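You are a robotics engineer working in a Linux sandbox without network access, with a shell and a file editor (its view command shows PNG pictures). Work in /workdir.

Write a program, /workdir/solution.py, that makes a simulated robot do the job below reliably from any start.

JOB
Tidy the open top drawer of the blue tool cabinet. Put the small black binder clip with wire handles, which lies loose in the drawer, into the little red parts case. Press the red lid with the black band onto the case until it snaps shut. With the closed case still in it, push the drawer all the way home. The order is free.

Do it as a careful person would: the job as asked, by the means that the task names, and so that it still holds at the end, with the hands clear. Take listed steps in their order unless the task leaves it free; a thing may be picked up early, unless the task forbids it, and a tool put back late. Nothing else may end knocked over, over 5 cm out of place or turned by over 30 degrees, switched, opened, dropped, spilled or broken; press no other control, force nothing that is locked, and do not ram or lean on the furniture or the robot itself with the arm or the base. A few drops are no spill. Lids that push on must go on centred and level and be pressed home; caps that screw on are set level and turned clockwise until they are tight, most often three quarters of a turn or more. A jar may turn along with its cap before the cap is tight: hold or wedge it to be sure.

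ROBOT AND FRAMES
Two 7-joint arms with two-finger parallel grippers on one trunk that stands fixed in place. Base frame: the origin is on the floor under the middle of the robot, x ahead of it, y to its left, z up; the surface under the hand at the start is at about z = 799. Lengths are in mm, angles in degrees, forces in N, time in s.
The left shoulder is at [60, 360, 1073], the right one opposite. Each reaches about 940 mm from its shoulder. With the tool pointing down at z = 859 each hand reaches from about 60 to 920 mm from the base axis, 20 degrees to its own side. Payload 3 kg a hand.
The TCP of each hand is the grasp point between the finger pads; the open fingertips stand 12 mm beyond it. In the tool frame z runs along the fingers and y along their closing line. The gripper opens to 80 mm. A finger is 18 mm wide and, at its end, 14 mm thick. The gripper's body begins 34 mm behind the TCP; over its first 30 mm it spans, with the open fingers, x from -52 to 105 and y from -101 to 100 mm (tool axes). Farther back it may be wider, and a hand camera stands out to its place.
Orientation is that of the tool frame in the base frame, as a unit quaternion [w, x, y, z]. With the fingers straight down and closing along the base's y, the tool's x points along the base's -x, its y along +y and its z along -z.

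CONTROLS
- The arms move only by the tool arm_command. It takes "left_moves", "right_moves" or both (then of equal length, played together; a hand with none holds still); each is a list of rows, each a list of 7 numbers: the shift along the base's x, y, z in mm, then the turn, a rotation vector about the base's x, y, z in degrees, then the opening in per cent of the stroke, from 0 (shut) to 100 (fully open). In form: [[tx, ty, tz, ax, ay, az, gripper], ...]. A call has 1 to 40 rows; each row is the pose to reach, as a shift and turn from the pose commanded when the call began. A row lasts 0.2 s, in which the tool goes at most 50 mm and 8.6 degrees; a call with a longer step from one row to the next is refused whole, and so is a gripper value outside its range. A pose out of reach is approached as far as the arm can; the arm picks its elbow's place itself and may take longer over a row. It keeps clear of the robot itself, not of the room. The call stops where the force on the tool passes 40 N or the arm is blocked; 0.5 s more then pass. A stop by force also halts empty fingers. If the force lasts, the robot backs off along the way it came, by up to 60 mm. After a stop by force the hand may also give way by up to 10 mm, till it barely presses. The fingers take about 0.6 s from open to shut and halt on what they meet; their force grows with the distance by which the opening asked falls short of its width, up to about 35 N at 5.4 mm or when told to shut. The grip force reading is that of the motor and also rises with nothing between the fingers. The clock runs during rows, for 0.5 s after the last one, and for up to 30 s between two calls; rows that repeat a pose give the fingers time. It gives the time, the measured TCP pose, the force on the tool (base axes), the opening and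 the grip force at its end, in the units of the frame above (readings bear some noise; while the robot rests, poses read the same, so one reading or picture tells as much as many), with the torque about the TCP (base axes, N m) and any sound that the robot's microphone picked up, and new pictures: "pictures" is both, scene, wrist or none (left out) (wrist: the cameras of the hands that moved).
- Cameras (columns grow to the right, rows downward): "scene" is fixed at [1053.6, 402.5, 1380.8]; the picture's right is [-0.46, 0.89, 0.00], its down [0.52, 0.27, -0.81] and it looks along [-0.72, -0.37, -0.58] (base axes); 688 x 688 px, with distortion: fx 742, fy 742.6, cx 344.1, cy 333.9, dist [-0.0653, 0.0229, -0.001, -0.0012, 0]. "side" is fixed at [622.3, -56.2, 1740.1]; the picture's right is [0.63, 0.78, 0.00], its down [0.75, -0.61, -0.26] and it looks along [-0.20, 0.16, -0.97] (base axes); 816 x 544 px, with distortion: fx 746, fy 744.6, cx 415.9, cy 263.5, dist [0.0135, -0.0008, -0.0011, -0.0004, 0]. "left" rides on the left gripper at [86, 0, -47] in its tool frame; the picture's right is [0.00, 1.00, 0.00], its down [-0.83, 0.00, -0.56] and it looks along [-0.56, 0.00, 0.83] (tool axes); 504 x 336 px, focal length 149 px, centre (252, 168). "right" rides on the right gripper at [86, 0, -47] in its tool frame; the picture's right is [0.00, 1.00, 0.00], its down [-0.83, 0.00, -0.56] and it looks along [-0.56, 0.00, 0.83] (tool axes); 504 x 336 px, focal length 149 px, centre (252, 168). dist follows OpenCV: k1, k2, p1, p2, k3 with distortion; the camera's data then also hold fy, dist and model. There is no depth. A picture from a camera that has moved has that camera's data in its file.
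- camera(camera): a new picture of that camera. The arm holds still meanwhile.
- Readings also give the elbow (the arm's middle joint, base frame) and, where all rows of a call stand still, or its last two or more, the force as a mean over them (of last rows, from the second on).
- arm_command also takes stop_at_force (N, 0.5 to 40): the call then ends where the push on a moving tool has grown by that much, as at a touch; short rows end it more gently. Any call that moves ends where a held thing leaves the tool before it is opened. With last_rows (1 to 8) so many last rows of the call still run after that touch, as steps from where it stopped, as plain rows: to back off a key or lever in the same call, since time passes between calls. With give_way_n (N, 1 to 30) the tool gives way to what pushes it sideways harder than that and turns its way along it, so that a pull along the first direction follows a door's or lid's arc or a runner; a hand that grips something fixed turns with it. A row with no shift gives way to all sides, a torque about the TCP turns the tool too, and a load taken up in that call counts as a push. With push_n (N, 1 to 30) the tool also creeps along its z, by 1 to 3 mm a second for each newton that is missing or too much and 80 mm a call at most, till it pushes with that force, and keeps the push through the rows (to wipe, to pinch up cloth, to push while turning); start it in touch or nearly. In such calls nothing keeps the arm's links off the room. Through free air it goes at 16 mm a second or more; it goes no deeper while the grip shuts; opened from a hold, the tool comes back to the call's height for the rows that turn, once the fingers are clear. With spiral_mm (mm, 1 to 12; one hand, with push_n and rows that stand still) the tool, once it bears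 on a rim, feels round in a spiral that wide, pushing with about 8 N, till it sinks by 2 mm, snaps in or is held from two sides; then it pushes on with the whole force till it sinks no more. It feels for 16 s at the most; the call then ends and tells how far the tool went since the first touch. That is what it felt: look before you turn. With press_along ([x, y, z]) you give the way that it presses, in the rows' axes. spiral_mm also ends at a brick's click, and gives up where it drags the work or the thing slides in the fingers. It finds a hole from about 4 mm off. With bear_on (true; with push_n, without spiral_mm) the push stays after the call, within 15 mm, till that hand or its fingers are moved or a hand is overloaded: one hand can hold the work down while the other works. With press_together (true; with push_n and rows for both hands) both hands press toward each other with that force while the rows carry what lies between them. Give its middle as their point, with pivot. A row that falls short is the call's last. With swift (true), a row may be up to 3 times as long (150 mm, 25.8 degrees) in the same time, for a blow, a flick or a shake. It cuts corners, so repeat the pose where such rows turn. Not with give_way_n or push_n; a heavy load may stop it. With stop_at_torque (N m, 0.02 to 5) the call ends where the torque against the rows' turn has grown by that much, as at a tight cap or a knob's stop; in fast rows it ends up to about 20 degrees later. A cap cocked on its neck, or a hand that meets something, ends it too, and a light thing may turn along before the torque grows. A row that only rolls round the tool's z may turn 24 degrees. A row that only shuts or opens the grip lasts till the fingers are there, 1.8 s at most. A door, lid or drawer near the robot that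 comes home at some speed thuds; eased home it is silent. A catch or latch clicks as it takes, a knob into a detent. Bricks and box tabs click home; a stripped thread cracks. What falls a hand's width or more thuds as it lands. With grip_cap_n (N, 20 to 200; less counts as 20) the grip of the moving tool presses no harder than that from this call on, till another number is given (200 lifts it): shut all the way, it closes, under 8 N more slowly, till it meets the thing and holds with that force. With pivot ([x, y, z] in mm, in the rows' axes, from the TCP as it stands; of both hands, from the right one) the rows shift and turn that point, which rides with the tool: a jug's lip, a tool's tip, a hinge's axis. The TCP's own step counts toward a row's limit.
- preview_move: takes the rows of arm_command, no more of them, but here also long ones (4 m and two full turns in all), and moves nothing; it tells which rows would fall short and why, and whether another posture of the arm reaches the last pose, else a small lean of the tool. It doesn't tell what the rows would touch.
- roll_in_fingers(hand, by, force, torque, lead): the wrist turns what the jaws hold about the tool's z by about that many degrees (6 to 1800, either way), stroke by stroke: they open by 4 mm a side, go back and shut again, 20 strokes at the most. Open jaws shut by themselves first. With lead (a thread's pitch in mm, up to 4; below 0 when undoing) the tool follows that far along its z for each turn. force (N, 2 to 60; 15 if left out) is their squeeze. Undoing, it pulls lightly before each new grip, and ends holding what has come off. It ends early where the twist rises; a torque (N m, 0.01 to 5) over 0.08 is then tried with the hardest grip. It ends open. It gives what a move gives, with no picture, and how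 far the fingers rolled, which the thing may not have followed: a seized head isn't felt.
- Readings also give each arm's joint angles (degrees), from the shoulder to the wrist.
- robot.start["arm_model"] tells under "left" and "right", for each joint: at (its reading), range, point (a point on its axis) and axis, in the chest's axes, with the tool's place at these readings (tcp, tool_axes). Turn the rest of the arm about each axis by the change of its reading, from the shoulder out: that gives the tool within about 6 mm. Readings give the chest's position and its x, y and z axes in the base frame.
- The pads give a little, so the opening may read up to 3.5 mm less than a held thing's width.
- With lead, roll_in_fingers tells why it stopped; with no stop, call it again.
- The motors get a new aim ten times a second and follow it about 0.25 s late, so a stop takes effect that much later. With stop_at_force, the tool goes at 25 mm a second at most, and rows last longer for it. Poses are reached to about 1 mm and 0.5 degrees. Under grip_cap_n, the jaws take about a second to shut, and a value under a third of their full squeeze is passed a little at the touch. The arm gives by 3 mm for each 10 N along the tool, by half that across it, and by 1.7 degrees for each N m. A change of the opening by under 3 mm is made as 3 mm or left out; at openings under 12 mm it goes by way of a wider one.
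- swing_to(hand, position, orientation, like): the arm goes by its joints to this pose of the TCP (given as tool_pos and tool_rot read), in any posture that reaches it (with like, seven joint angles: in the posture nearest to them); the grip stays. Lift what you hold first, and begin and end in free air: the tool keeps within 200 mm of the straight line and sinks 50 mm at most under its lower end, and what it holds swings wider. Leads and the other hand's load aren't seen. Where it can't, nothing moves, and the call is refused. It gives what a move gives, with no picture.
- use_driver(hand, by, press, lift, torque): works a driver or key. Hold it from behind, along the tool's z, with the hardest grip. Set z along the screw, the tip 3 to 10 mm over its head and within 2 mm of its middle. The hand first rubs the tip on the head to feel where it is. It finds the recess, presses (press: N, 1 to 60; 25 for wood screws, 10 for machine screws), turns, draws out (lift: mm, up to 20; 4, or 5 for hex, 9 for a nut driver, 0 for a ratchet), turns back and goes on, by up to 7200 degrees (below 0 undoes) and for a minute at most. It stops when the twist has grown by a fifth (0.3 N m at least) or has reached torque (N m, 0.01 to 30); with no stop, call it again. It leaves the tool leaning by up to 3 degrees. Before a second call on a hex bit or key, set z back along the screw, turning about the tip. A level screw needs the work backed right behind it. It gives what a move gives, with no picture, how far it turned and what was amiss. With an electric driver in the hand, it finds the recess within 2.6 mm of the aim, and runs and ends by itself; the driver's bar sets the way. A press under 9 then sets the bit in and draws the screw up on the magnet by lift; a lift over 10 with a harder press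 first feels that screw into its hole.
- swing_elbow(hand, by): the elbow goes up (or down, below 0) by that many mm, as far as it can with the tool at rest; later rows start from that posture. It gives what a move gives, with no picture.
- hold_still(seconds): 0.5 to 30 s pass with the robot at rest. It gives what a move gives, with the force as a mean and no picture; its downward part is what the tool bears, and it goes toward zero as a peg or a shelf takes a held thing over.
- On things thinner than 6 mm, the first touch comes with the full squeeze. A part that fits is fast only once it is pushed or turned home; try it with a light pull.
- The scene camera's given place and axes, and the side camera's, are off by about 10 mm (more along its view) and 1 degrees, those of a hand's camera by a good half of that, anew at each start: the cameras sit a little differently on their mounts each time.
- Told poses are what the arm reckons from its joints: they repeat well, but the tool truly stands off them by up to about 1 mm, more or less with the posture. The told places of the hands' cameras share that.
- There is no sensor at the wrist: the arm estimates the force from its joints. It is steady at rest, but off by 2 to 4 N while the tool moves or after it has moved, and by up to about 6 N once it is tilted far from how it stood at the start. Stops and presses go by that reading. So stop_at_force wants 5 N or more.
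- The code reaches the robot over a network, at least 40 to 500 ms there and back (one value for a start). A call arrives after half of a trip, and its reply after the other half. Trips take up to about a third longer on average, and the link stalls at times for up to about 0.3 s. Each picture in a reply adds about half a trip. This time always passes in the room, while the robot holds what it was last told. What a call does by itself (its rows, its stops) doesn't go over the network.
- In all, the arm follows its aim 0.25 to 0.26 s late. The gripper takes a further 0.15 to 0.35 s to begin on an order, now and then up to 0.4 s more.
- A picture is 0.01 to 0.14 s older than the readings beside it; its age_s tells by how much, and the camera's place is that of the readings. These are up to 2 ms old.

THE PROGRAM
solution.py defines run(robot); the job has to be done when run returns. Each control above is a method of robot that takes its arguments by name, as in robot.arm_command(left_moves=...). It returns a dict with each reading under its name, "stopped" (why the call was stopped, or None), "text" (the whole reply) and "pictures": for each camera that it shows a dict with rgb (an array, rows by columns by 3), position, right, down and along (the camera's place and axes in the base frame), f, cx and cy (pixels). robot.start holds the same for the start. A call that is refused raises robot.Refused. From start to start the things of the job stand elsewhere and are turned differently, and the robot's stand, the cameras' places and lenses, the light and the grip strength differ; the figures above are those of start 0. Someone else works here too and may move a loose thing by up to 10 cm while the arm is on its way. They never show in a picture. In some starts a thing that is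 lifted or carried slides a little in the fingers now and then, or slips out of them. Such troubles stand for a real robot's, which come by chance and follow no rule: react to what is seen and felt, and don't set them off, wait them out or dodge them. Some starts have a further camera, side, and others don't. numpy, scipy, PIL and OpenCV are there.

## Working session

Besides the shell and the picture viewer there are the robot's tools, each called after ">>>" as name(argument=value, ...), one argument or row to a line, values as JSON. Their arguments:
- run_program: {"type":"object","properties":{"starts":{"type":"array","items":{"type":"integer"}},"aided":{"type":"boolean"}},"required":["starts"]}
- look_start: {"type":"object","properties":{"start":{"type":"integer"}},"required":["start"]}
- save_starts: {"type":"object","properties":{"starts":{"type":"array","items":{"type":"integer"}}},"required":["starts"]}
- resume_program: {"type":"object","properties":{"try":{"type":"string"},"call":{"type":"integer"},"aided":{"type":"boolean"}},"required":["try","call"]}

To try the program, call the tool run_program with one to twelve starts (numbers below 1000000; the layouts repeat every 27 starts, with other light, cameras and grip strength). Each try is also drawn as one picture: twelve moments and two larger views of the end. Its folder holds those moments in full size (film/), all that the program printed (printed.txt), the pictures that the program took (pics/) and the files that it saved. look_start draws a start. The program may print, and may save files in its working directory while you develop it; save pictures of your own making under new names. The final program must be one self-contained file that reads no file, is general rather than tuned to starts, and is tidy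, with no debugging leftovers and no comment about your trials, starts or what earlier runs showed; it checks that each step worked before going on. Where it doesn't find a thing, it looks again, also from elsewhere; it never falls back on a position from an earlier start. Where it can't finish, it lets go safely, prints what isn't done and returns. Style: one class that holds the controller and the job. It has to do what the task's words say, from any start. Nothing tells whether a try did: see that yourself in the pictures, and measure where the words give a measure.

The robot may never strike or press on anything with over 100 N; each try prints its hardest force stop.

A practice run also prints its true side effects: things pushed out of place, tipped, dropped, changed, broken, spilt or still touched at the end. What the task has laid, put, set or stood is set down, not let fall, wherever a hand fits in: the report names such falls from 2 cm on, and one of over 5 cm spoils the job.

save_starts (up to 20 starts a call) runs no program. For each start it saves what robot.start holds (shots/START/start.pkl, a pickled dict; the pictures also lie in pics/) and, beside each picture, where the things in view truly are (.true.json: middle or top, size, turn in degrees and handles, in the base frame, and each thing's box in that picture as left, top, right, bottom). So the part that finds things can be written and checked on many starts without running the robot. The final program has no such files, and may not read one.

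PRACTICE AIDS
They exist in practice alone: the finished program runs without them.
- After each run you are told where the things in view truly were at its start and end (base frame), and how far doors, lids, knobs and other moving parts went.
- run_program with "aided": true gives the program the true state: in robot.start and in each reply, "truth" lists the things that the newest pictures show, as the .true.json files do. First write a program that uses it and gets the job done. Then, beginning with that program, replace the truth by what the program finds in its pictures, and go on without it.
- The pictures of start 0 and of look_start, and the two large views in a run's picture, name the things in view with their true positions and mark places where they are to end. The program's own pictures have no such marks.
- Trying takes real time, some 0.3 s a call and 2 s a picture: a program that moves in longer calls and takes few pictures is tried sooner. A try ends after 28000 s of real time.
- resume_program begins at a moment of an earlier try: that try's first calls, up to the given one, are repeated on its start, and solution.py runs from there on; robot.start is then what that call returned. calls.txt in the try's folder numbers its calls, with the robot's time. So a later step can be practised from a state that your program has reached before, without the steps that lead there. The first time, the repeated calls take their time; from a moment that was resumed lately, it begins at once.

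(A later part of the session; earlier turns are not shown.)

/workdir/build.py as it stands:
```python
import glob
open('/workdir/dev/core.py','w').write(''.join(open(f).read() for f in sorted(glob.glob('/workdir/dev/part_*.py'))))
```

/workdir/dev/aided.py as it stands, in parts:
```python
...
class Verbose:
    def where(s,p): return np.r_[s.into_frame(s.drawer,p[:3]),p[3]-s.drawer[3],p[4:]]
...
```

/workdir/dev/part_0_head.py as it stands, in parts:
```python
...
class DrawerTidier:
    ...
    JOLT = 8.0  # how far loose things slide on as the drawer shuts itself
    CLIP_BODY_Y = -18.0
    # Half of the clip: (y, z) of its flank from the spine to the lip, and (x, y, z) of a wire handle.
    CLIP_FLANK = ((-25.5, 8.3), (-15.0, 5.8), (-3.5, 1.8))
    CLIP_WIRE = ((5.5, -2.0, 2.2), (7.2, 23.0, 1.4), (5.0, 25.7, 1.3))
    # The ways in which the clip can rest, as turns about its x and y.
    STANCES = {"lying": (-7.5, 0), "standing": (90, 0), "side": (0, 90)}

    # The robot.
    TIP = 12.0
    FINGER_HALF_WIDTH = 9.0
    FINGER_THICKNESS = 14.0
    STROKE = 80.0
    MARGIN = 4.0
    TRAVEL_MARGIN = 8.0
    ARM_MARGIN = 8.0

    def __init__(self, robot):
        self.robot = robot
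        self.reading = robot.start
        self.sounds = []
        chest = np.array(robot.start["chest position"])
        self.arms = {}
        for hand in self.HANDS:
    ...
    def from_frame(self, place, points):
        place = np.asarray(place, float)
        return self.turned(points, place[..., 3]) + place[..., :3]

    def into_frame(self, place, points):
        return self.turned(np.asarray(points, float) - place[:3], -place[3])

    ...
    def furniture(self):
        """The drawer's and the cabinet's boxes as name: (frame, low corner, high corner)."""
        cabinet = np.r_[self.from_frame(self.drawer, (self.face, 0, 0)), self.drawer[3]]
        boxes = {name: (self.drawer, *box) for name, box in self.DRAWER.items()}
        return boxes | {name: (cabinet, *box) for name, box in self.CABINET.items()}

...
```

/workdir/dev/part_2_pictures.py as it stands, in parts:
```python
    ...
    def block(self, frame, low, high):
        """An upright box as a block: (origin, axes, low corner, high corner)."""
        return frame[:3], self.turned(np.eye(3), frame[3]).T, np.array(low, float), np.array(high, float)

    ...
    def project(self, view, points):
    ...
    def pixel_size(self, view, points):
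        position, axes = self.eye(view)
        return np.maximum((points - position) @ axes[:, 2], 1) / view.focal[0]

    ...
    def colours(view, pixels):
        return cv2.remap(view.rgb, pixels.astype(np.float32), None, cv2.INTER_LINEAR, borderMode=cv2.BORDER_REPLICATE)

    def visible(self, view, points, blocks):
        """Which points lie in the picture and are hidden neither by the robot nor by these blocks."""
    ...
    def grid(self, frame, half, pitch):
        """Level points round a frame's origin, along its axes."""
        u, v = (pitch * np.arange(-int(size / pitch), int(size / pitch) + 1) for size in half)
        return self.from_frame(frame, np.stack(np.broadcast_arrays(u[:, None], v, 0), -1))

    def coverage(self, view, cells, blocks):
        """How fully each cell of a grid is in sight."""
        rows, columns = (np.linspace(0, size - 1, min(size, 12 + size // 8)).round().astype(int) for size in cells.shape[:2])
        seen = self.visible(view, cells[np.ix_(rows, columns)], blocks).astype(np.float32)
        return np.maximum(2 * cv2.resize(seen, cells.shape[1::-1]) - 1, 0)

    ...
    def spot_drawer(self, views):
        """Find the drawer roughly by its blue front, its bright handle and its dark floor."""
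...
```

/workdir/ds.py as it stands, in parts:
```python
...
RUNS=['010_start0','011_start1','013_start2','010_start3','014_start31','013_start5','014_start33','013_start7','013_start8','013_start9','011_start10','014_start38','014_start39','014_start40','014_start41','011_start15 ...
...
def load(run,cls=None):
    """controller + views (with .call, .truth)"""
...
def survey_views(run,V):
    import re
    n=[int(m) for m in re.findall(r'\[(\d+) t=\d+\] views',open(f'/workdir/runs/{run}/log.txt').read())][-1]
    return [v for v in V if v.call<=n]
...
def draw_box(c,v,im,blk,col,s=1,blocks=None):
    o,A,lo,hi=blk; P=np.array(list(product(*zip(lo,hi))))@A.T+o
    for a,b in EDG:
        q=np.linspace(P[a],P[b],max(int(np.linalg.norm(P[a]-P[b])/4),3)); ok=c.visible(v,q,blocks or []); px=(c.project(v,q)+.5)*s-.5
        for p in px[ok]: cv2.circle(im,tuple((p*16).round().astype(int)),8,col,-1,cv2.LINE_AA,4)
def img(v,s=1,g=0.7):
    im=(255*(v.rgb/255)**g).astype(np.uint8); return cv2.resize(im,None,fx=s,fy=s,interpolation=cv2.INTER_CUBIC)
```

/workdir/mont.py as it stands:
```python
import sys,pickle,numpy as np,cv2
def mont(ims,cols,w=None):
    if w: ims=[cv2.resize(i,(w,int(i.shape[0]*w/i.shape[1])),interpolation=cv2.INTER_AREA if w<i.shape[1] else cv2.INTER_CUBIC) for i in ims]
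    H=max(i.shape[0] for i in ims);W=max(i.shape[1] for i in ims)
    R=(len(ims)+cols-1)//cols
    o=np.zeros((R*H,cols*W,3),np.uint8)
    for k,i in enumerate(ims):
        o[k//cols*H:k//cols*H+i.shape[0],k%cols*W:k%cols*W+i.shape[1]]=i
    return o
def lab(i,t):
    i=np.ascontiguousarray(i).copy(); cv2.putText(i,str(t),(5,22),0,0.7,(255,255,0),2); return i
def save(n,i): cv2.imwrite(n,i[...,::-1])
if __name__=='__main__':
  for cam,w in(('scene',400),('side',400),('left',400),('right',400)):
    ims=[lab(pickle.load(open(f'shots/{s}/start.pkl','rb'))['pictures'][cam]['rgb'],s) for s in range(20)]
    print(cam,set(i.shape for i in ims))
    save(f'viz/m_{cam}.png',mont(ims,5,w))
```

View /workdir/viz/a.png

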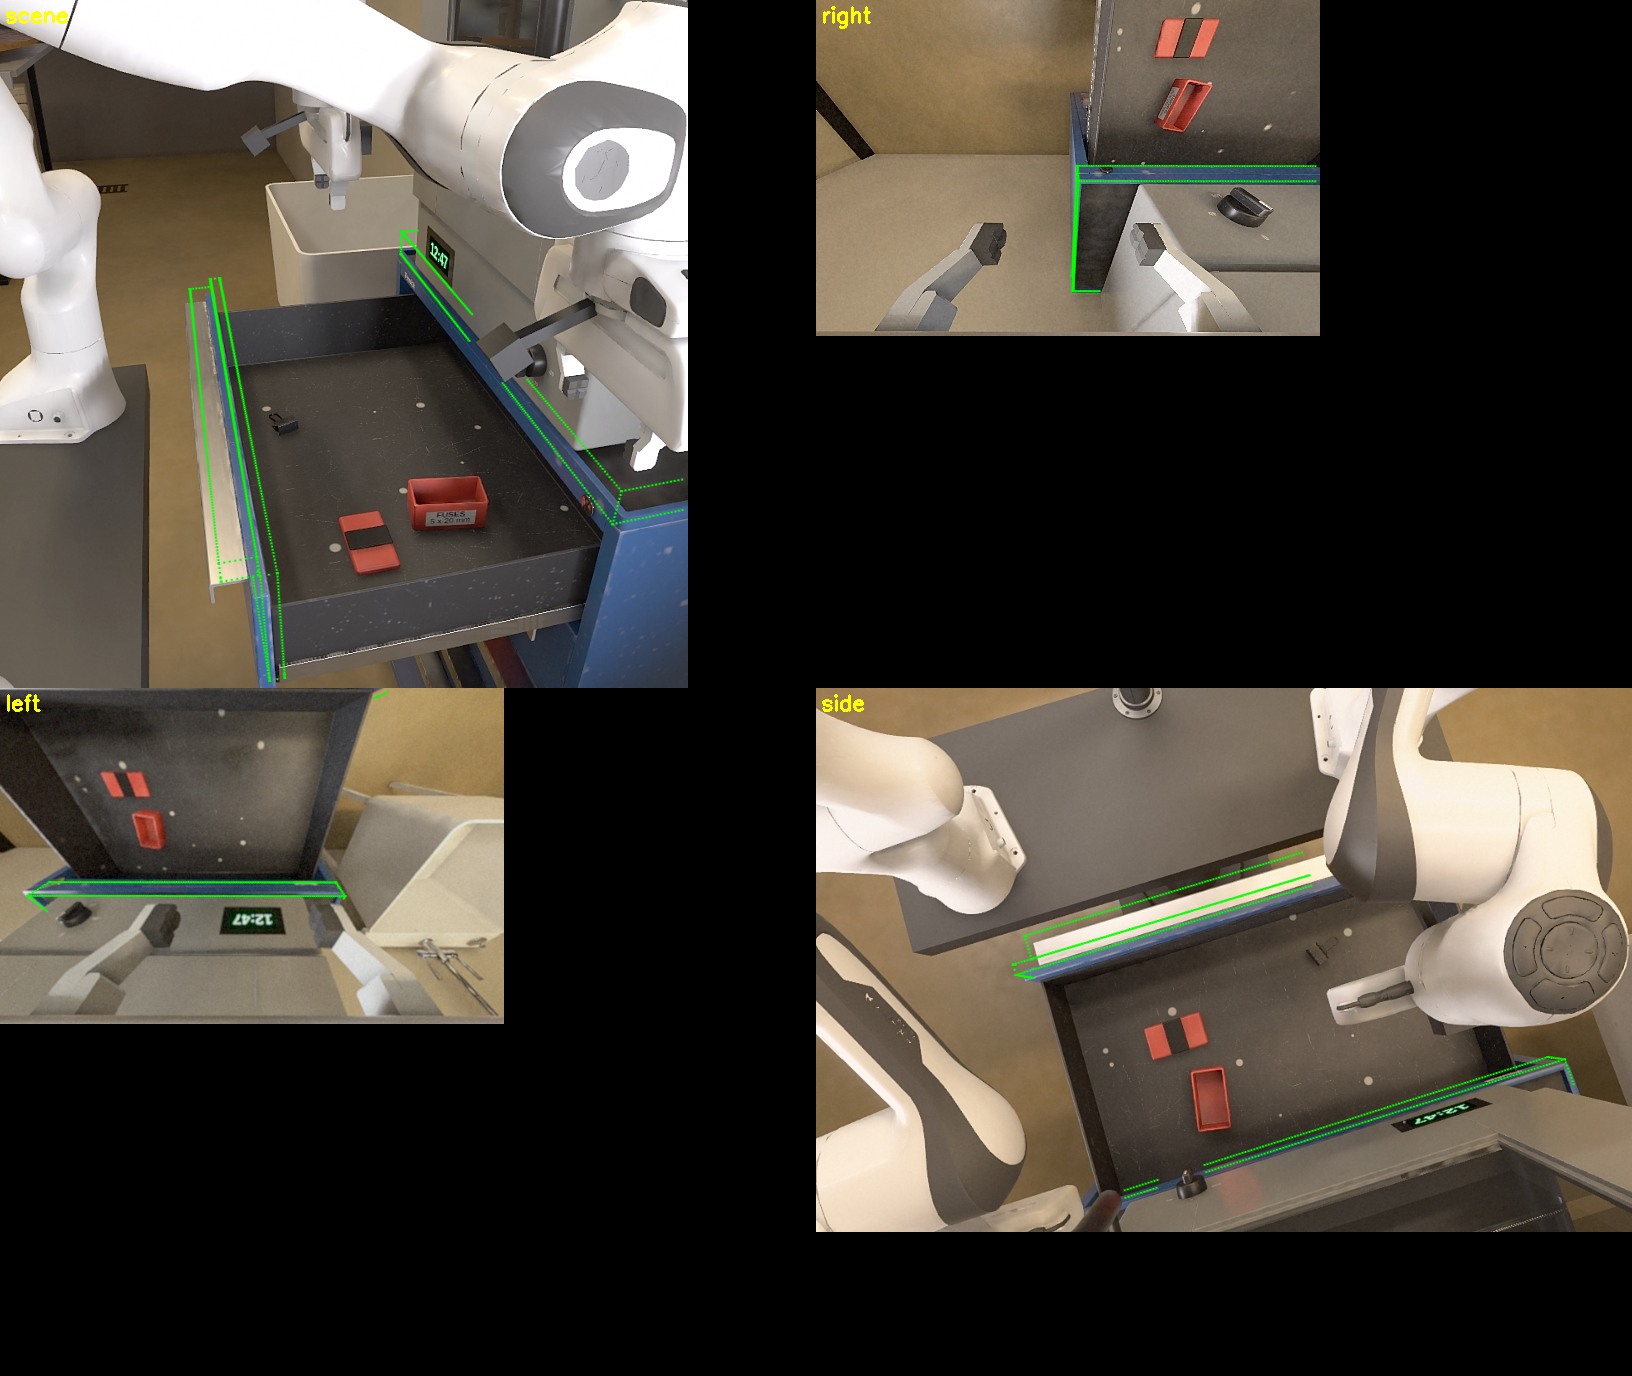

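```bash
cd /workdir && cat >> dev/part_2_pictures.py <<'E'

    def furniture_blocks(self):
        return [self.block(*box) for name, box in self.furniture().items() if name != "floor"]

    def floor_window(self):
        """Frame and half size of the drawer's floor."""
        return (np.r_[self.from_frame(self.drawer, (self.DEPTH / 2, 0, self.FLOOR)), self.drawer[3]],
                (self.DEPTH / 2, self.HALF_WIDTH))

    def specks(self, view):
        """Where the view shows small round light marks on the drawer's floor."""
        cells = self.grid(*self.floor_window(), 1.0)
        pale = cv2.GaussianBlur(self.colours(view, self.project(view, cells))[..., 1:].mean(-1), (0, 0), 0.8)
        ground = cv2.morphologyEx(pale, cv2.MORPH_OPEN, np.ones((21, 21)))
        light = pale - ground
        labels, _ = ndimage.label(light > np.maximum(0.4 * ndimage.maximum_filter(light, 13), 12))
        seen = self.coverage(view, cells, self.furniture_blocks())
        found = []
        for label, part in enumerate(ndimage.find_objects(labels), 1):
            inside = labels[part] == label
            points, weights = cells[part][inside], light[part][inside]
            if 9 <= len(points) <= 260 and weights.max() > 28 and seen[part].min() > 0.5:
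                narrow, wide = np.linalg.eigvalsh(np.cov(points[:, :2].T))
                if wide < 2.2 * narrow and len(points) > 11.5 * np.sqrt(narrow * wide):
                    found.append(np.average(points, 0, weights - 0.9 * weights.min()))
        return np.reshape(found, (-1, 3))

    @staticmethod
    def agreeing_shift(points, marks, allowed, tolerance):
        """The allowed shift that brings most of the points onto marks, and how many those are."""
        shifts = marks[None] - points[:, None]
        choices = np.vstack([np.zeros(3), shifts[allowed(shifts)]])
        if not shifts.size:
            return choices[0], 0
        misses = np.linalg.norm(shifts - choices[:, None, None], axis=-1).min(-1)
        best = (np.maximum(1 - (misses / tolerance) ** 2, 0).sum(1) - np.linalg.norm(choices, axis=1) / 100).argmax()
        return choices[best], int((misses[best] < tolerance).sum())

    def calibrate(self, views):
        """Work out how the cameras sit on their mounts from the marks that several views share."""
        views = sorted(views, key=lambda view: view.camera not in self.HANDS)
        for tolerance in (7.0, 3.0):
            pooled, sightings = np.zeros((0, 3)), []
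            for view in views:
                points = self.specks(view)
                limit = 50 if view.camera not in self.HANDS else 22
                shift, _ = self.agreeing_shift(points, pooled, lambda shifts: np.linalg.norm(shifts, axis=-1) < limit,
                                               tolerance)
                pooled = np.vstack([pooled, points + shift])
                sightings += [(view, pixel) for pixel in self.project(view, points)]
            if len(pooled) < 2:
                return
            labels = fclusterdata(pooled, tolerance, "distance", method="average")
            shared = [label for label in set(labels) if (labels == label).sum() > 1]
            marks = np.reshape([pooled[labels == label].mean(0) for label in shared], (-1, 3))
            seen = []
            for view in views:
                own = [(shared.index(label), pixel) for label, (source, pixel) in zip(labels, sightings)
                       if source is view and label in shared]
                seen += [(view, *map(np.array, zip(*own)))] if own else []
            spread = np.ravel([self.MOUNT_SPREAD[camera in self.HANDS] for camera in self.CAMERAS])

            def misfit(values):
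                self.mounts = dict(zip(self.CAMERAS, values[:24].reshape(4, 6)))
                self.marks = np.c_[values[24:].reshape(-1, 2), marks[:, 2]]
                errors = [(self.project(view, self.marks[which]) - pixels).ravel() / 0.35 for view, which, pixels in seen]
                return np.concatenate([np.arcsinh(error) for error in errors] + [values[:24] / spread])

            start = np.r_[np.ravel(list(self.mounts.values())), marks[:, :2].ravel()]
            r=misfit(least_squares(misfit, start, x_scale="jac", max_nfev=40).x)
            self.dbg=(len(shared),sum(len(w) for _,w,_ in seen),np.median(abs(r[:-24])).round(2),(abs(r[:-24])>2).sum())
E
sed -i 's/^    ARM_MARGIN = 8.0/    ARM_MARGIN = 8.0\n    # How far a fixed camera and a hand camera may sit off their told place and axes.\n    MOUNT_SPREAD = ((8, 8, 14, 0.8, 0.8, 0.8), (4, 4, 5, 0.5, 0.5, 0.5))/' dev/part_0_head.py
python3 build.py; cat > t21.py <<'E'
from ds import *
M={}
for run in RUNS:
    c,V=load(run); t=V[0].truth; S=[v for v in V if v.call==0]; t0=time.time()
    s,c.drawer=c.spot_drawer(S); c.face=311
    c.calibrate(S); d0=c.dbg; m0=dict(c.mounts)
    s,p=c.spot_drawer(S); c.drawer=p; e=np.r_[c.into_frame(t['drawer'],p[:3])[:2],p[3]-t['drawer'][3]]
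    t1=time.time(); c.calibrate(survey_views(run,V))
    print(run,d0,e,c.dbg,c.mounts['left'],c.mounts['right'],c.mounts['scene'],round(t1-t0,1),round(time.time()-t1,1))
    M[run]=(c.mounts,c.marks)
pickle.dump(M,open('mounts.pkl','wb'))
E
python3 t21.py 2>&1 | sed 's/np.float64//g; s/np.int64//g; s/  */ /g'
```

```text
Traceback (most recent call last):
 File "/workdir/t21.py", line 8, in <module>
 t1=time.time(); c.calibrate(survey_views(run,V))
 ~~~~~~~~~~~~^^^^^^^
 File "/workdir/ds.py", line 24, in survey_views
 n=[int(m) for m in re.findall(r'\[(\d+) t=\d+\] views',open(f'/workdir/runs/{run}/log.txt').read())][-1]
 ~~~~^^^^^^^^^^^^^^^^^^^^^^^^^^^^^^^^
FileNotFoundError: [Errno 2] No such file or directory: '/workdir/runs/010_start0/log.txt'
```

```bash
cd /workdir && sed -i "s#open(f'/workdir/runs/{run}/log.txt').read()#open((glob.glob(f'/workdir/runs/{run}/log.txt')+[f'/workdir/runs/{run}/printed.txt'])[0]).read()#" ds.py && python3 t21.py 2>&1 | sed 's/np.float64//g; s/np.int64//g; s/  */ /g'
```

```text
010_start0 (10, 27, (0.07), (0)) [7.2 7.6 1.5] (11, 74, (0.14), (0)) [ 3.5 3.4 -7.6 -0. -0. -0.6] [-3.5 1.3 1.8 -0.1 -0.2 -0.2] [ 6.8 0. -10.9 -0.3 0.4 -0.4] 1.1 1.9
011_start1 (9, 25, (0.13), (0)) [11.6 3.2 0.5] (12, 83, (0.19), (0)) [ 1.4 -1.1 -7.6 -0.8 -0.5 0. ] [-3.9 -7.2 -5.2 0.2 0.3 0.4] [ -3.7 4.8 -17.3 0.4 -0.2 0.1] 1.0 2.1
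013_start2 (11, 36, (0.11), (0)) [ 4. 1. -0.5] (11, 119, (0.16), (0)) [ -2.8 -4.2 -10.6 0. 0. -0.3] [-3.9 4.1 8.6 -0.6 0.1 0.1] [-2.6 3.7 13.1 0.5 0.2 -1.1] 1.0 2.1
010_start3 (10, 32, (0.07), (0)) [7. 6. 0.] (11, 118, (0.24), (0)) [-0.9 -6. 5.1 -0.1 0.1 0.3] [-2.2 -3.8 -3.9 -0.6 0.4 -0.2] [ 3.4 4.9 -5.4 -1. 0. 0. ] 1.0 2.3
014_start31 (11, 32, (0.1), (0)) [ -3. -38. 1.] (12, 122, (0.24), (0)) [ 3.9 4.7 5.8 -0. 0.1 -0.1] [-0.1 0.4 3.3 0.5 -0. -0.1] [-0.3 -0.6 14.4 1.2 0.4 -0.1] 1.2 3.2
013_start5 (11, 38, (0.08), (0)) [ 5. -1. 0.] (14, 138, (0.14), (0)) [ 1.5 1.9 -2.5 -0.3 -0.4 -0.2] [ 6.9 -1.5 4.3 0.2 0.1 0.6] [ 2.9 -9.2 -11.2 0.1 -0.1 -0.2] 0.9 2.3
014_start33 (8, 23, (0.1), (0)) [ 3.6 -5.1 -1. ] (11, 114, (0.2), (0)) [-3.9 -2.4 4.8 -0.6 0.3 -0.6] [ 3. 0.8 1. -0.5 0.2 0.1] [-1.5 1.1 4.7 -0.6 -0.6 0.3] 0.9 2.1
013_start7 (8, 23, (0.08), (0)) [ 6.3 -6.2 -1.5] (13, 113, (0.36), (2)) [-1.9 2. 4. -0.2 0.4 -0.4] [-2.2 -2. 10.9 0.2 0.4 -0.2] [-2.1 0.6 8.4 -0.1 -0.6 -0.3] 0.8 2.3
013_start8 (11, 33, (0.11), (0)) [2. 9. 0.5] (12, 134, (0.15), (0)) [-4.1 2.2 4.1 -0. -0.1 -0.3] [-1.8 -4.9 0.8 -0.1 -0.5 0.2] [ 8.1 5.7 -7.9 0.3 0.6 -0.7] 0.8 1.6
013_start9 (10, 27, (0.08), (0)) [7.2 1.6 1. ] (11, 111, (0.24), (0)) [ 1.2 -4.1 5.1 0.2 0.1 0.5] [-0.7 0.2 -0.2 0.4 0. 0.3] [ -2.2 15.7 -19.9 0.6 -0.1 -0.3] 0.8 1.8
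011_start10 (10, 27, (0.17), (0)) [14. 10. 0.] (12, 116, (0.19), (0)) [-0.8 0.8 1.5 -0.6 0.7 0.1] [ 2.7 -0.3 2.6 0.4 -0.3 1.2] [-2.5 10.6 -7.5 0.9 -0.5 0.8] 0.8 1.9
014_start38 (10, 30, (0.08), (0)) [ 9. -2.5 -0.5] (11, 114, (0.24), (0)) [ 2.9 -2.3 1.2 -0.2 0.1 -0.8] [ 1.3 -2.8 -7.3 0.3 0.2 0. ] [13.8 2.6 8.3 0.7 -0.9 -1.1] 0.8 2.1
014_start39 (9, 28, (0.1), (0)) [ 2.6 -1.8 0. ] (13, 128, (0.22), (0)) [ 1.1 1.5 -0.2 0.2 0. 0.2] [ 1.4 -2.9 -11.8 -0.7 -0.6 0.4] [-6.2 1.2 6.6 0.5 0.8 -0.2] 0.8 2.1
014_start40 (9, 28, (0.08), (0)) [8. 5. 0.5] (9, 93, (0.15), (0)) [-4.6 -3.3 -9.8 0.2 -0.3 0.5] [ 0.9 -2. -1.3 0.1 -0.3 0.1] [ -1.8 -0.1 -16.6 -0. -0.1 0.1] 0.8 1.8
014_start41 (11, 29, (0.14), (0)) [3.3 3.2 0. ] (13, 127, (0.18), (0)) [-7.7 1.3 1.4 0.2 -0.4 -0.5] [-1.8 -0.8 -2.5 0.3 0.9 -0.4] [ 9.5 -4.7 3.8 -1.1 0.4 1. ] 0.9 2.2
011_start15 (8, 23, (0.12), (0)) [ 3.8 -0.5 -0.5] (11, 99, (0.2), (0)) [ 1. -5.6 2.4 0.6 -0.2 0.2] [-0.2 -1.1 -8.6 -0.2 0.1 -0.3] [-5. 1.3 17.5 -0.4 -0. -0. ] 0.8 1.7
014_start43 (9, 26, (0.1), (0)) [6. 4. 1.5] (11, 110, (0.22), (0)) [-1.4 1. 11. -0. -0.1 0.1] [ 0.1 -4.6 -1.9 0.2 -0.2 -0.5] [ 9.7 -3.6 -18.8 -0.2 -0.8 0.3] 0.8 2.0
013_start17 (9, 26, (0.12), (0)) [ 3.3 -5.1 0. ] (11, 118, (0.28), (0)) [ 0.9 2.3 -7.5 -0.3 0.1 -0.4] [-2.1 -1.7 -0.1 0.2 -0. -0.6] [5.7 5.2 9.2 0.1 0.3 0.3] 0.9 2.5
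014_start45 (12, 43, (0.1), (0)) [-3. -1. 0.] (12, 132, (0.24), (0)) [-2.2 4. -3. -0.7 0. -0. ] [ 0.4 -0.5 -1.2 -0.2 -0.6 -0.1] [-0.3 -4.6 2. 1.1 0.6 0.3] 0.9 1.9
011_start19 (11, 31, (0.07), (0)) [ 6. 15.9 1.5] (14, 100, (0.17), (0)) [-5.4 -2.3 0.9 0.1 0.7 -0.3] [ 0. -2.7 1.8 -0.3 0.3 -0.2] [ 3.1 -0.6 3.1 -0.1 0.6 0.5] 0.8 1.8
```

```bash
cd /workdir && cat >> dev/part_2_pictures.py <<'E'

    def silhouette(self, view, block, radius):
        """Points on the outline of a block with rounded edges, with their ways along and out of it."""
        origin, axes, low, high = block
        eye = (self.eye(view)[0] - origin) @ axes
        ends, facing = np.array([low, high]), np.array([eye < low, eye > high])
        rows = []
        for along, first, second in product(range(3), (0, 1), (0, 1)):
            a, b = (along + 1) % 3, (along + 2) % 3
            length = high[along] - low[along] - 2 * radius - 4
            if facing[first, a] != facing[second, b] and length > 0:
                way, out, middle = np.eye(3)[along], np.zeros(3), (low + high) / 2
                out[[a, b]], middle[[a, b]] = (2 * first - 1, 2 * second - 1), (ends[first, a], ends[second, b])
                normal = np.cross(way, middle - eye)
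                normal *= np.sign(normal @ out) / np.linalg.norm(normal)
                rows += [(middle + radius * (normal - out) + share * length * way, way, normal)
                         for share in np.linspace(-0.5, 0.5, int(np.clip(length / 5, 2, 24)))]
        return np.reshape(rows, (-1, 3, 3)).transpose(1, 0, 2)

    def trace(self, view, part, reach, blocks):
        """Where the outline of a coloured part truly runs in the view, within reach of where it should.

        Gives points in the part's frame, the pixels found for them and the outward ways in the picture.
        """
        block, radius, mix = part
        points, ways, normals = self.silhouette(view, block, radius)
        origin, axes = block[:2]
        places = points @ axes.T + origin
        seen = self.visible(view, places + 0.5 * normals @ axes.T, blocks)
        if not seen.any():
            return points[seen], np.zeros((0, 2)), np.zeros((0, 2))
        points, places, ways, normals = points[seen], places[seen], ways[seen] @ axes.T, normals[seen] @ axes.T
        pixels = self.project(view, places)
        outward = (self.project(view, places + ways) - pixels)[:, ::-1] * (1, -1)
        outward *= (np.sign(((self.project(view, places + normals) - pixels) * outward).sum(1))
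                    / np.linalg.norm(outward, axis=1))[:, None]
        limit = np.clip(reach / self.pixel_size(view, places), 2, 30)
        steps = np.arange(-int(limit.max()) - 3, int(limit.max()) + 3.1, 0.25)
        profile = self.colours(view, pixels[:, None] + steps[:, None] * outward[:, None]) @ np.float32(mix)
        fall = -4 * ndimage.gaussian_filter1d(profile, 3.5, order=1)
        peak = np.where(abs(steps) <= limit[:, None], fall, -np.inf).argmax(1)
        before, top, after = (fall[np.arange(len(peak)), peak + step] for step in (-1, 0, 1))
        good = (top > 4) & (top > before) & (top >= after)
        offset = steps[peak][good] + 0.125 * (before - after)[good] / (before - 2 * top + after)[good]
        return points[good], pixels[good] + offset[:, None] * outward[good], outward[good]

    def fit(self, views, parts_at, start, spread, reaches, blocks=()):
        """The values near start for which the parts' outlines lie best on the edges in the views."""
        values = np.array(start, float)
        for reach in reaches:
            traces = [(view, index, *self.trace(view, part, reach, blocks))
                      for view in views for index, part in enumerate(parts_at(values))]
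            traces = [trace for trace in traces if len(trace[2])]

            def misfit(trial):
                frames = [part[0][:2] for part in parts_at(trial)]
                errors = [((self.project(view, points @ frames[index][1].T + frames[index][0]) - pixels) * outward).sum(1)
                          for view, index, points, pixels, outward in traces]
                return np.concatenate([*errors, (trial - start) / spread])

            result = least_squares(misfit, values, loss="cauchy", f_scale=max(reach / 5, 0.6), x_scale=spread, max_nfev=12, xtol=1e-5, ftol=1e-4)
            values = result.x
        self.dbg=traces,result.fun
        return values

    def fit_drawer(self, views, reaches):
        """Fit the drawer's place to its blue front, its handle and the cabinet's top rail."""
        def parts_at(values):
            drawer = np.r_[values[:2], 0, values[2]]
            cabinet = np.r_[self.from_frame(drawer, (values[3], 0, 0)), values[2]]
            return [(self.block(drawer, *self.DRAWER["panel"]), 0, self.BLUE),
                    (self.block(drawer, *self.DRAWER["handle"]), 0, self.LIGHT),
                    (self.block(cabinet, *self.CABINET["rail"]), 0, self.BLUE)]

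        for reach in reaches:
            values = self.fit(views, parts_at, np.r_[self.drawer[[0, 1, 3]], self.face], (30, 30, 3, 30), [reach],
                              self.furniture_blocks())
            self.drawer, self.face = np.r_[values[:2], 0, values[2]], values[3]
E
sed -i 's/^    # The robot\./    # Mixes of red, green and blue that bring out the edges of things.\n    RED, BLUE, LIGHT = (1, -1, 0), (-1, 0, 1), (0.3, 0.3, 0)\n\n    # The robot./' dev/part_0_head.py
python3 build.py; cat > t22.py <<'E'
from ds import *
M=pickle.load(open('mounts.pkl','rb'))
for run in RUNS:
    c,V=load(run); t=V[0].truth; S=survey_views(run,V); t0=time.time()
    c.mounts,c.marks=M[run]
    s,c.drawer=c.spot_drawer(S); c.face=311; p=c.drawer; e0=np.r_[c.into_frame(t['drawer'],p[:3])[:2],p[3]-t['drawer'][3]]
    c.fit_drawer(S,(15,8,4)); p=c.drawer
    print(run,e0,np.r_[c.into_frame(t['drawer'],p[:3])[:2],10*(p[3]-t['drawer'][3])],round(c.face,1),round(time.time()-t0,1))
    if run==sys.argv[1]:
        o=[]; F=c.furniture()
        for v in S:
            im=img(v,2 if v.camera in c.HANDS else 1); s=im.shape[0]/v.rgb.shape[0]
            for n in('panel','handle','rail'): draw_box(c,v,im,c.block(*F[n]),(0,255,0),s,c.furniture_blocks())
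            for w,i,P,px,ow in c.dbg[0]:
                if w is v:
                    for q in (px+.5)*s-.5: cv2.circle(im,tuple((q*16).round().astype(int)),24,[(255,0,0),(255,0,255),(255,128,0)][i],-1,cv2.LINE_AA,4)
            o.append(lab(im,f'{v.call}{v.camera}'))
        save('viz/a.png',mont([o[i] for i in eval(sys.argv[2])],2))
E
python3 t22.py 014_start33 '(1,2,4,8,11,15)'
```

```text
010_start0 [ 1.2 -4.4 -0.5] [ 2.6  0.2 -0.4] 309.0 0.6
011_start1 [8.6 6.2 0.5] [ 1.9 -0.5 -2.2] 309.8 0.6
013_start2 [ 1.  -4.  -0.5] [ 1.9 -0.5  2.1] 309.4 0.7
010_start3 [2. 6. 0.] [ 0.4 -1.   1. ] 308.9 0.7
014_start31 [  6.  -30.   -1.5] [ 1.2  1.1 -2.4] 309.8 0.7
013_start5 [3. 0. 0.] [ 2.  -0.8  1.3] 309.6 0.7
014_start33 [ 3.3 -2.5  0. ] [2.1 0.2 2.5] 310.0 0.8
013_start7 [ 9.3  8.1 -1. ] [3.6 0.4 3.1] 305.5 0.8
013_start8 [1. 5. 0.] [1.9 1.3 0.9] 307.0 0.8
013_start9 [1.2 4.6 0. ] [ 0.9 -0.5 -0.6] 310.8 0.8
011_start10 [14. 10.  0.] [ 3.   1.2 -4. ] 307.0 0.8
014_start38 [ 3.3 -2.1  0. ] [ 4.3 -0.7  1.2] 307.8 0.8
014_start39 [-0.4 -4.8 -0.5] [ 1.6  1.2 -2.3] 308.5 0.7
014_start40 [2. 3. 0.] [ 1.8 -0.9  1.8] 308.2 0.7
014_start41 [ 3.3 -8.1  0. ] [ 4.  -1.8  1.1] 307.7 0.8
011_start15 [ 1.2 -3.2  0. ] [ 2.4 -0.4 -1.4] 308.7 0.6
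014_start43 [6.3 3.9 1.5] [ 2.4 -1.8  1.4] 309.2 0.8
013_start17 [ 6.3 -2.1  0. ] [ 4.9 -2.4  0. ] 306.0 0.8
014_start45 [ 0.   7.  -0.5] [ 0.1  0.3 -1.7] 309.1 0.7
011_start19 [12.3 -5.5 -0.5] [ 3.  -1.   0.1] 308.5 0.7
```

View /workdir/viz/a.png

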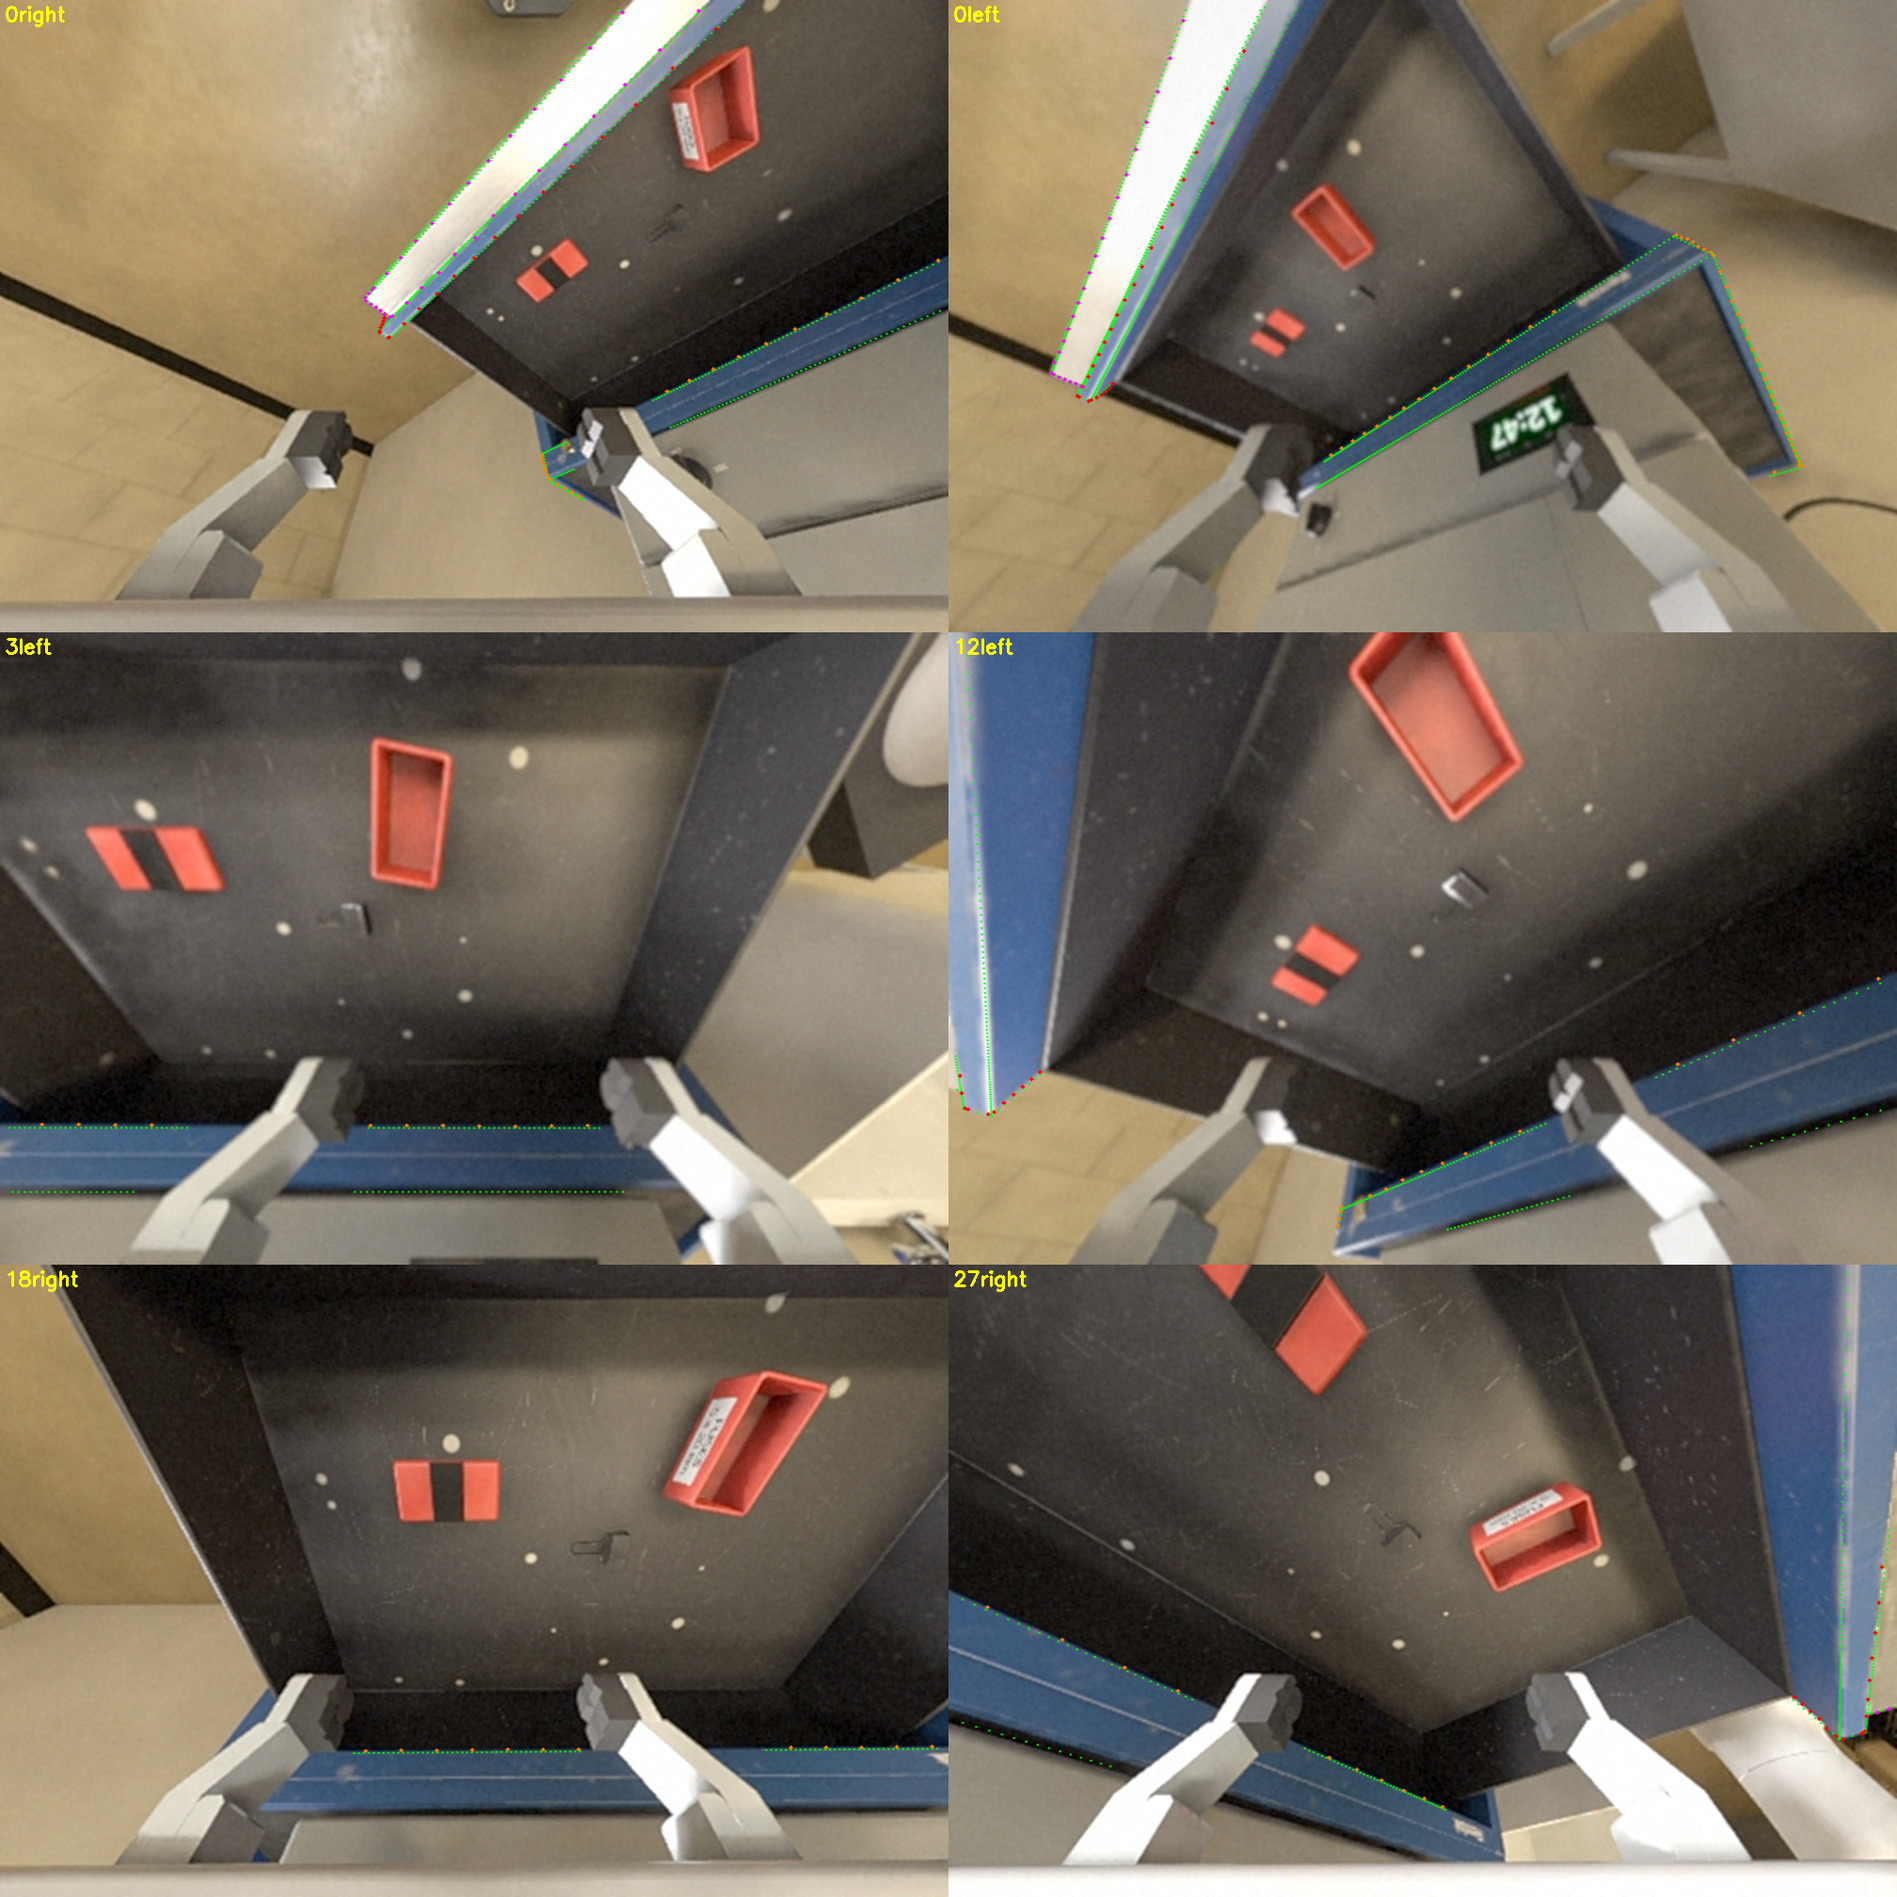

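```bash
cd /workdir && cat > t23.py <<'E'
from ds import *
from collections import defaultdict
M=pickle.load(open('mounts.pkl','rb')); D=defaultdict(list)
for run in RUNS:
    c,V=load(run); t=V[0].truth; S=survey_views(run,V)
    c.mounts,c.marks=M[run]; c.drawer=t['drawer']; c.face=t['face']
    cab=np.r_[c.from_frame(c.drawer,(c.face,0,0)),c.drawer[3]]
    parts={'panel':(c.block(c.drawer,(-19,-316,901),(-4,316,931)),0,c.BLUE),'handle':(c.block(c.drawer,*c.DRAWER['handle']),0,c.LIGHT),'rail':(c.block(cab,*c.CABINET['rail']),0,c.BLUE)}
    for v in S:
        if v.call>0 and v.camera in c.HANDS or 1:
          for n,part in parts.items():
            P,px,ow=c.trace(v,part,5,c.furniture_blocks()); o,A,lo,hi=part[0]
            if not len(P): continue
            W=P@A.T+o; p0=c.project(v,W); J=np.stack([((c.project(v,W+A[:,k])-p0)*ow).sum(1) for k in range(3)],1); r=((px-p0)*ow).sum(1)
            for p,j,e in zip(P,J,r):
                key=tuple('lo' if abs(p[k]-lo[k])<.01 else 'hi' if abs(p[k]-hi[k])<.01 else '-' for k in range(3)); D[n,key].append((*j,e,RUNS.index(run)))
for k in sorted(D):
    a=np.array(D[k]); 
    if len(a)<60: continue
    ax=[i for i in range(3) if k[1][i]!='-']
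    r=least_squares(lambda x:np.r_[a[:,ax]@x-a[:,3],x*.3],[0,0],loss='cauchy',f_scale=.5)
    res=r.fun[:-2]; print(k,len(a),r.x,'mad px %.2f'%np.median(abs(res)),'per-run sd %.2f'%np.std([np.median(res[a[:,4]==i]) for i in set(a[:,4])]))
E
python3 t23.py
```

```text
('handle', ('-', 'hi', 'hi')) 312 [ 0.  -0.5] mad px 0.28 per-run sd 0.57
('handle', ('-', 'lo', 'hi')) 371 [-0.7 -0.3] mad px 0.51 per-run sd 0.72
('handle', ('hi', '-', 'hi')) 558 [ 0.9 -0.5] mad px 0.44 per-run sd 0.41
('handle', ('lo', '-', 'hi')) 1430 [ 1.8 -2.2] mad px 0.49 per-run sd 0.72
('handle', ('lo', '-', 'lo')) 289 [ 3.7 -4.6] mad px 0.63 per-run sd 0.99
('handle', ('lo', 'hi', '-')) 61 [ 2.3 -1.2] mad px 0.64 per-run sd 0.72
('panel', ('-', 'hi', 'hi')) 139 [-0.7 -0.6] mad px 0.44 per-run sd 0.65
('panel', ('-', 'lo', 'hi')) 153 [ 0.4 -0.7] mad px 0.48 per-run sd 0.67
('panel', ('hi', '-', 'hi')) 626 [ 1.5 -1.9] mad px 0.57 per-run sd 0.60
('panel', ('hi', '-', 'lo')) 2391 [ 2.2 -0.6] mad px 0.57 per-run sd 0.83
('panel', ('hi', 'hi', '-')) 318 [ 1.2 -1.8] mad px 0.55 per-run sd 0.62
('panel', ('hi', 'lo', '-')) 370 [ 0.  -2.3] mad px 1.01 per-run sd 1.04
('panel', ('lo', '-', 'hi')) 1333 [ 2.8 -0.2] mad px 0.66 per-run sd 0.92
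('panel', ('lo', 'hi', '-')) 183 [ 1.5 -1.6] mad px 0.65 per-run sd 1.14
('panel', ('lo', 'lo', '-')) 72 [2.6 0.5] mad px 0.31 per-run sd 0.87
('rail', ('-', 'hi', 'hi')) 291 [ 3.8 -5.9] mad px 0.50 per-run sd 0.49
('rail', ('-', 'lo', 'hi')) 309 [-3.8 -5.5] mad px 0.34 per-run sd 0.55
('rail', ('lo', '-', 'lo')) 2458 [ 0.6 -2. ] mad px 0.39 per-run sd 0.40
('rail', ('lo', 'hi', '-')) 283 [1.3 3.1] mad px 0.43 per-run sd 0.40
('rail', ('lo', 'lo', '-')) 277 [ 1.7 -3.8] mad px 0.60 per-run sd 0.78
```

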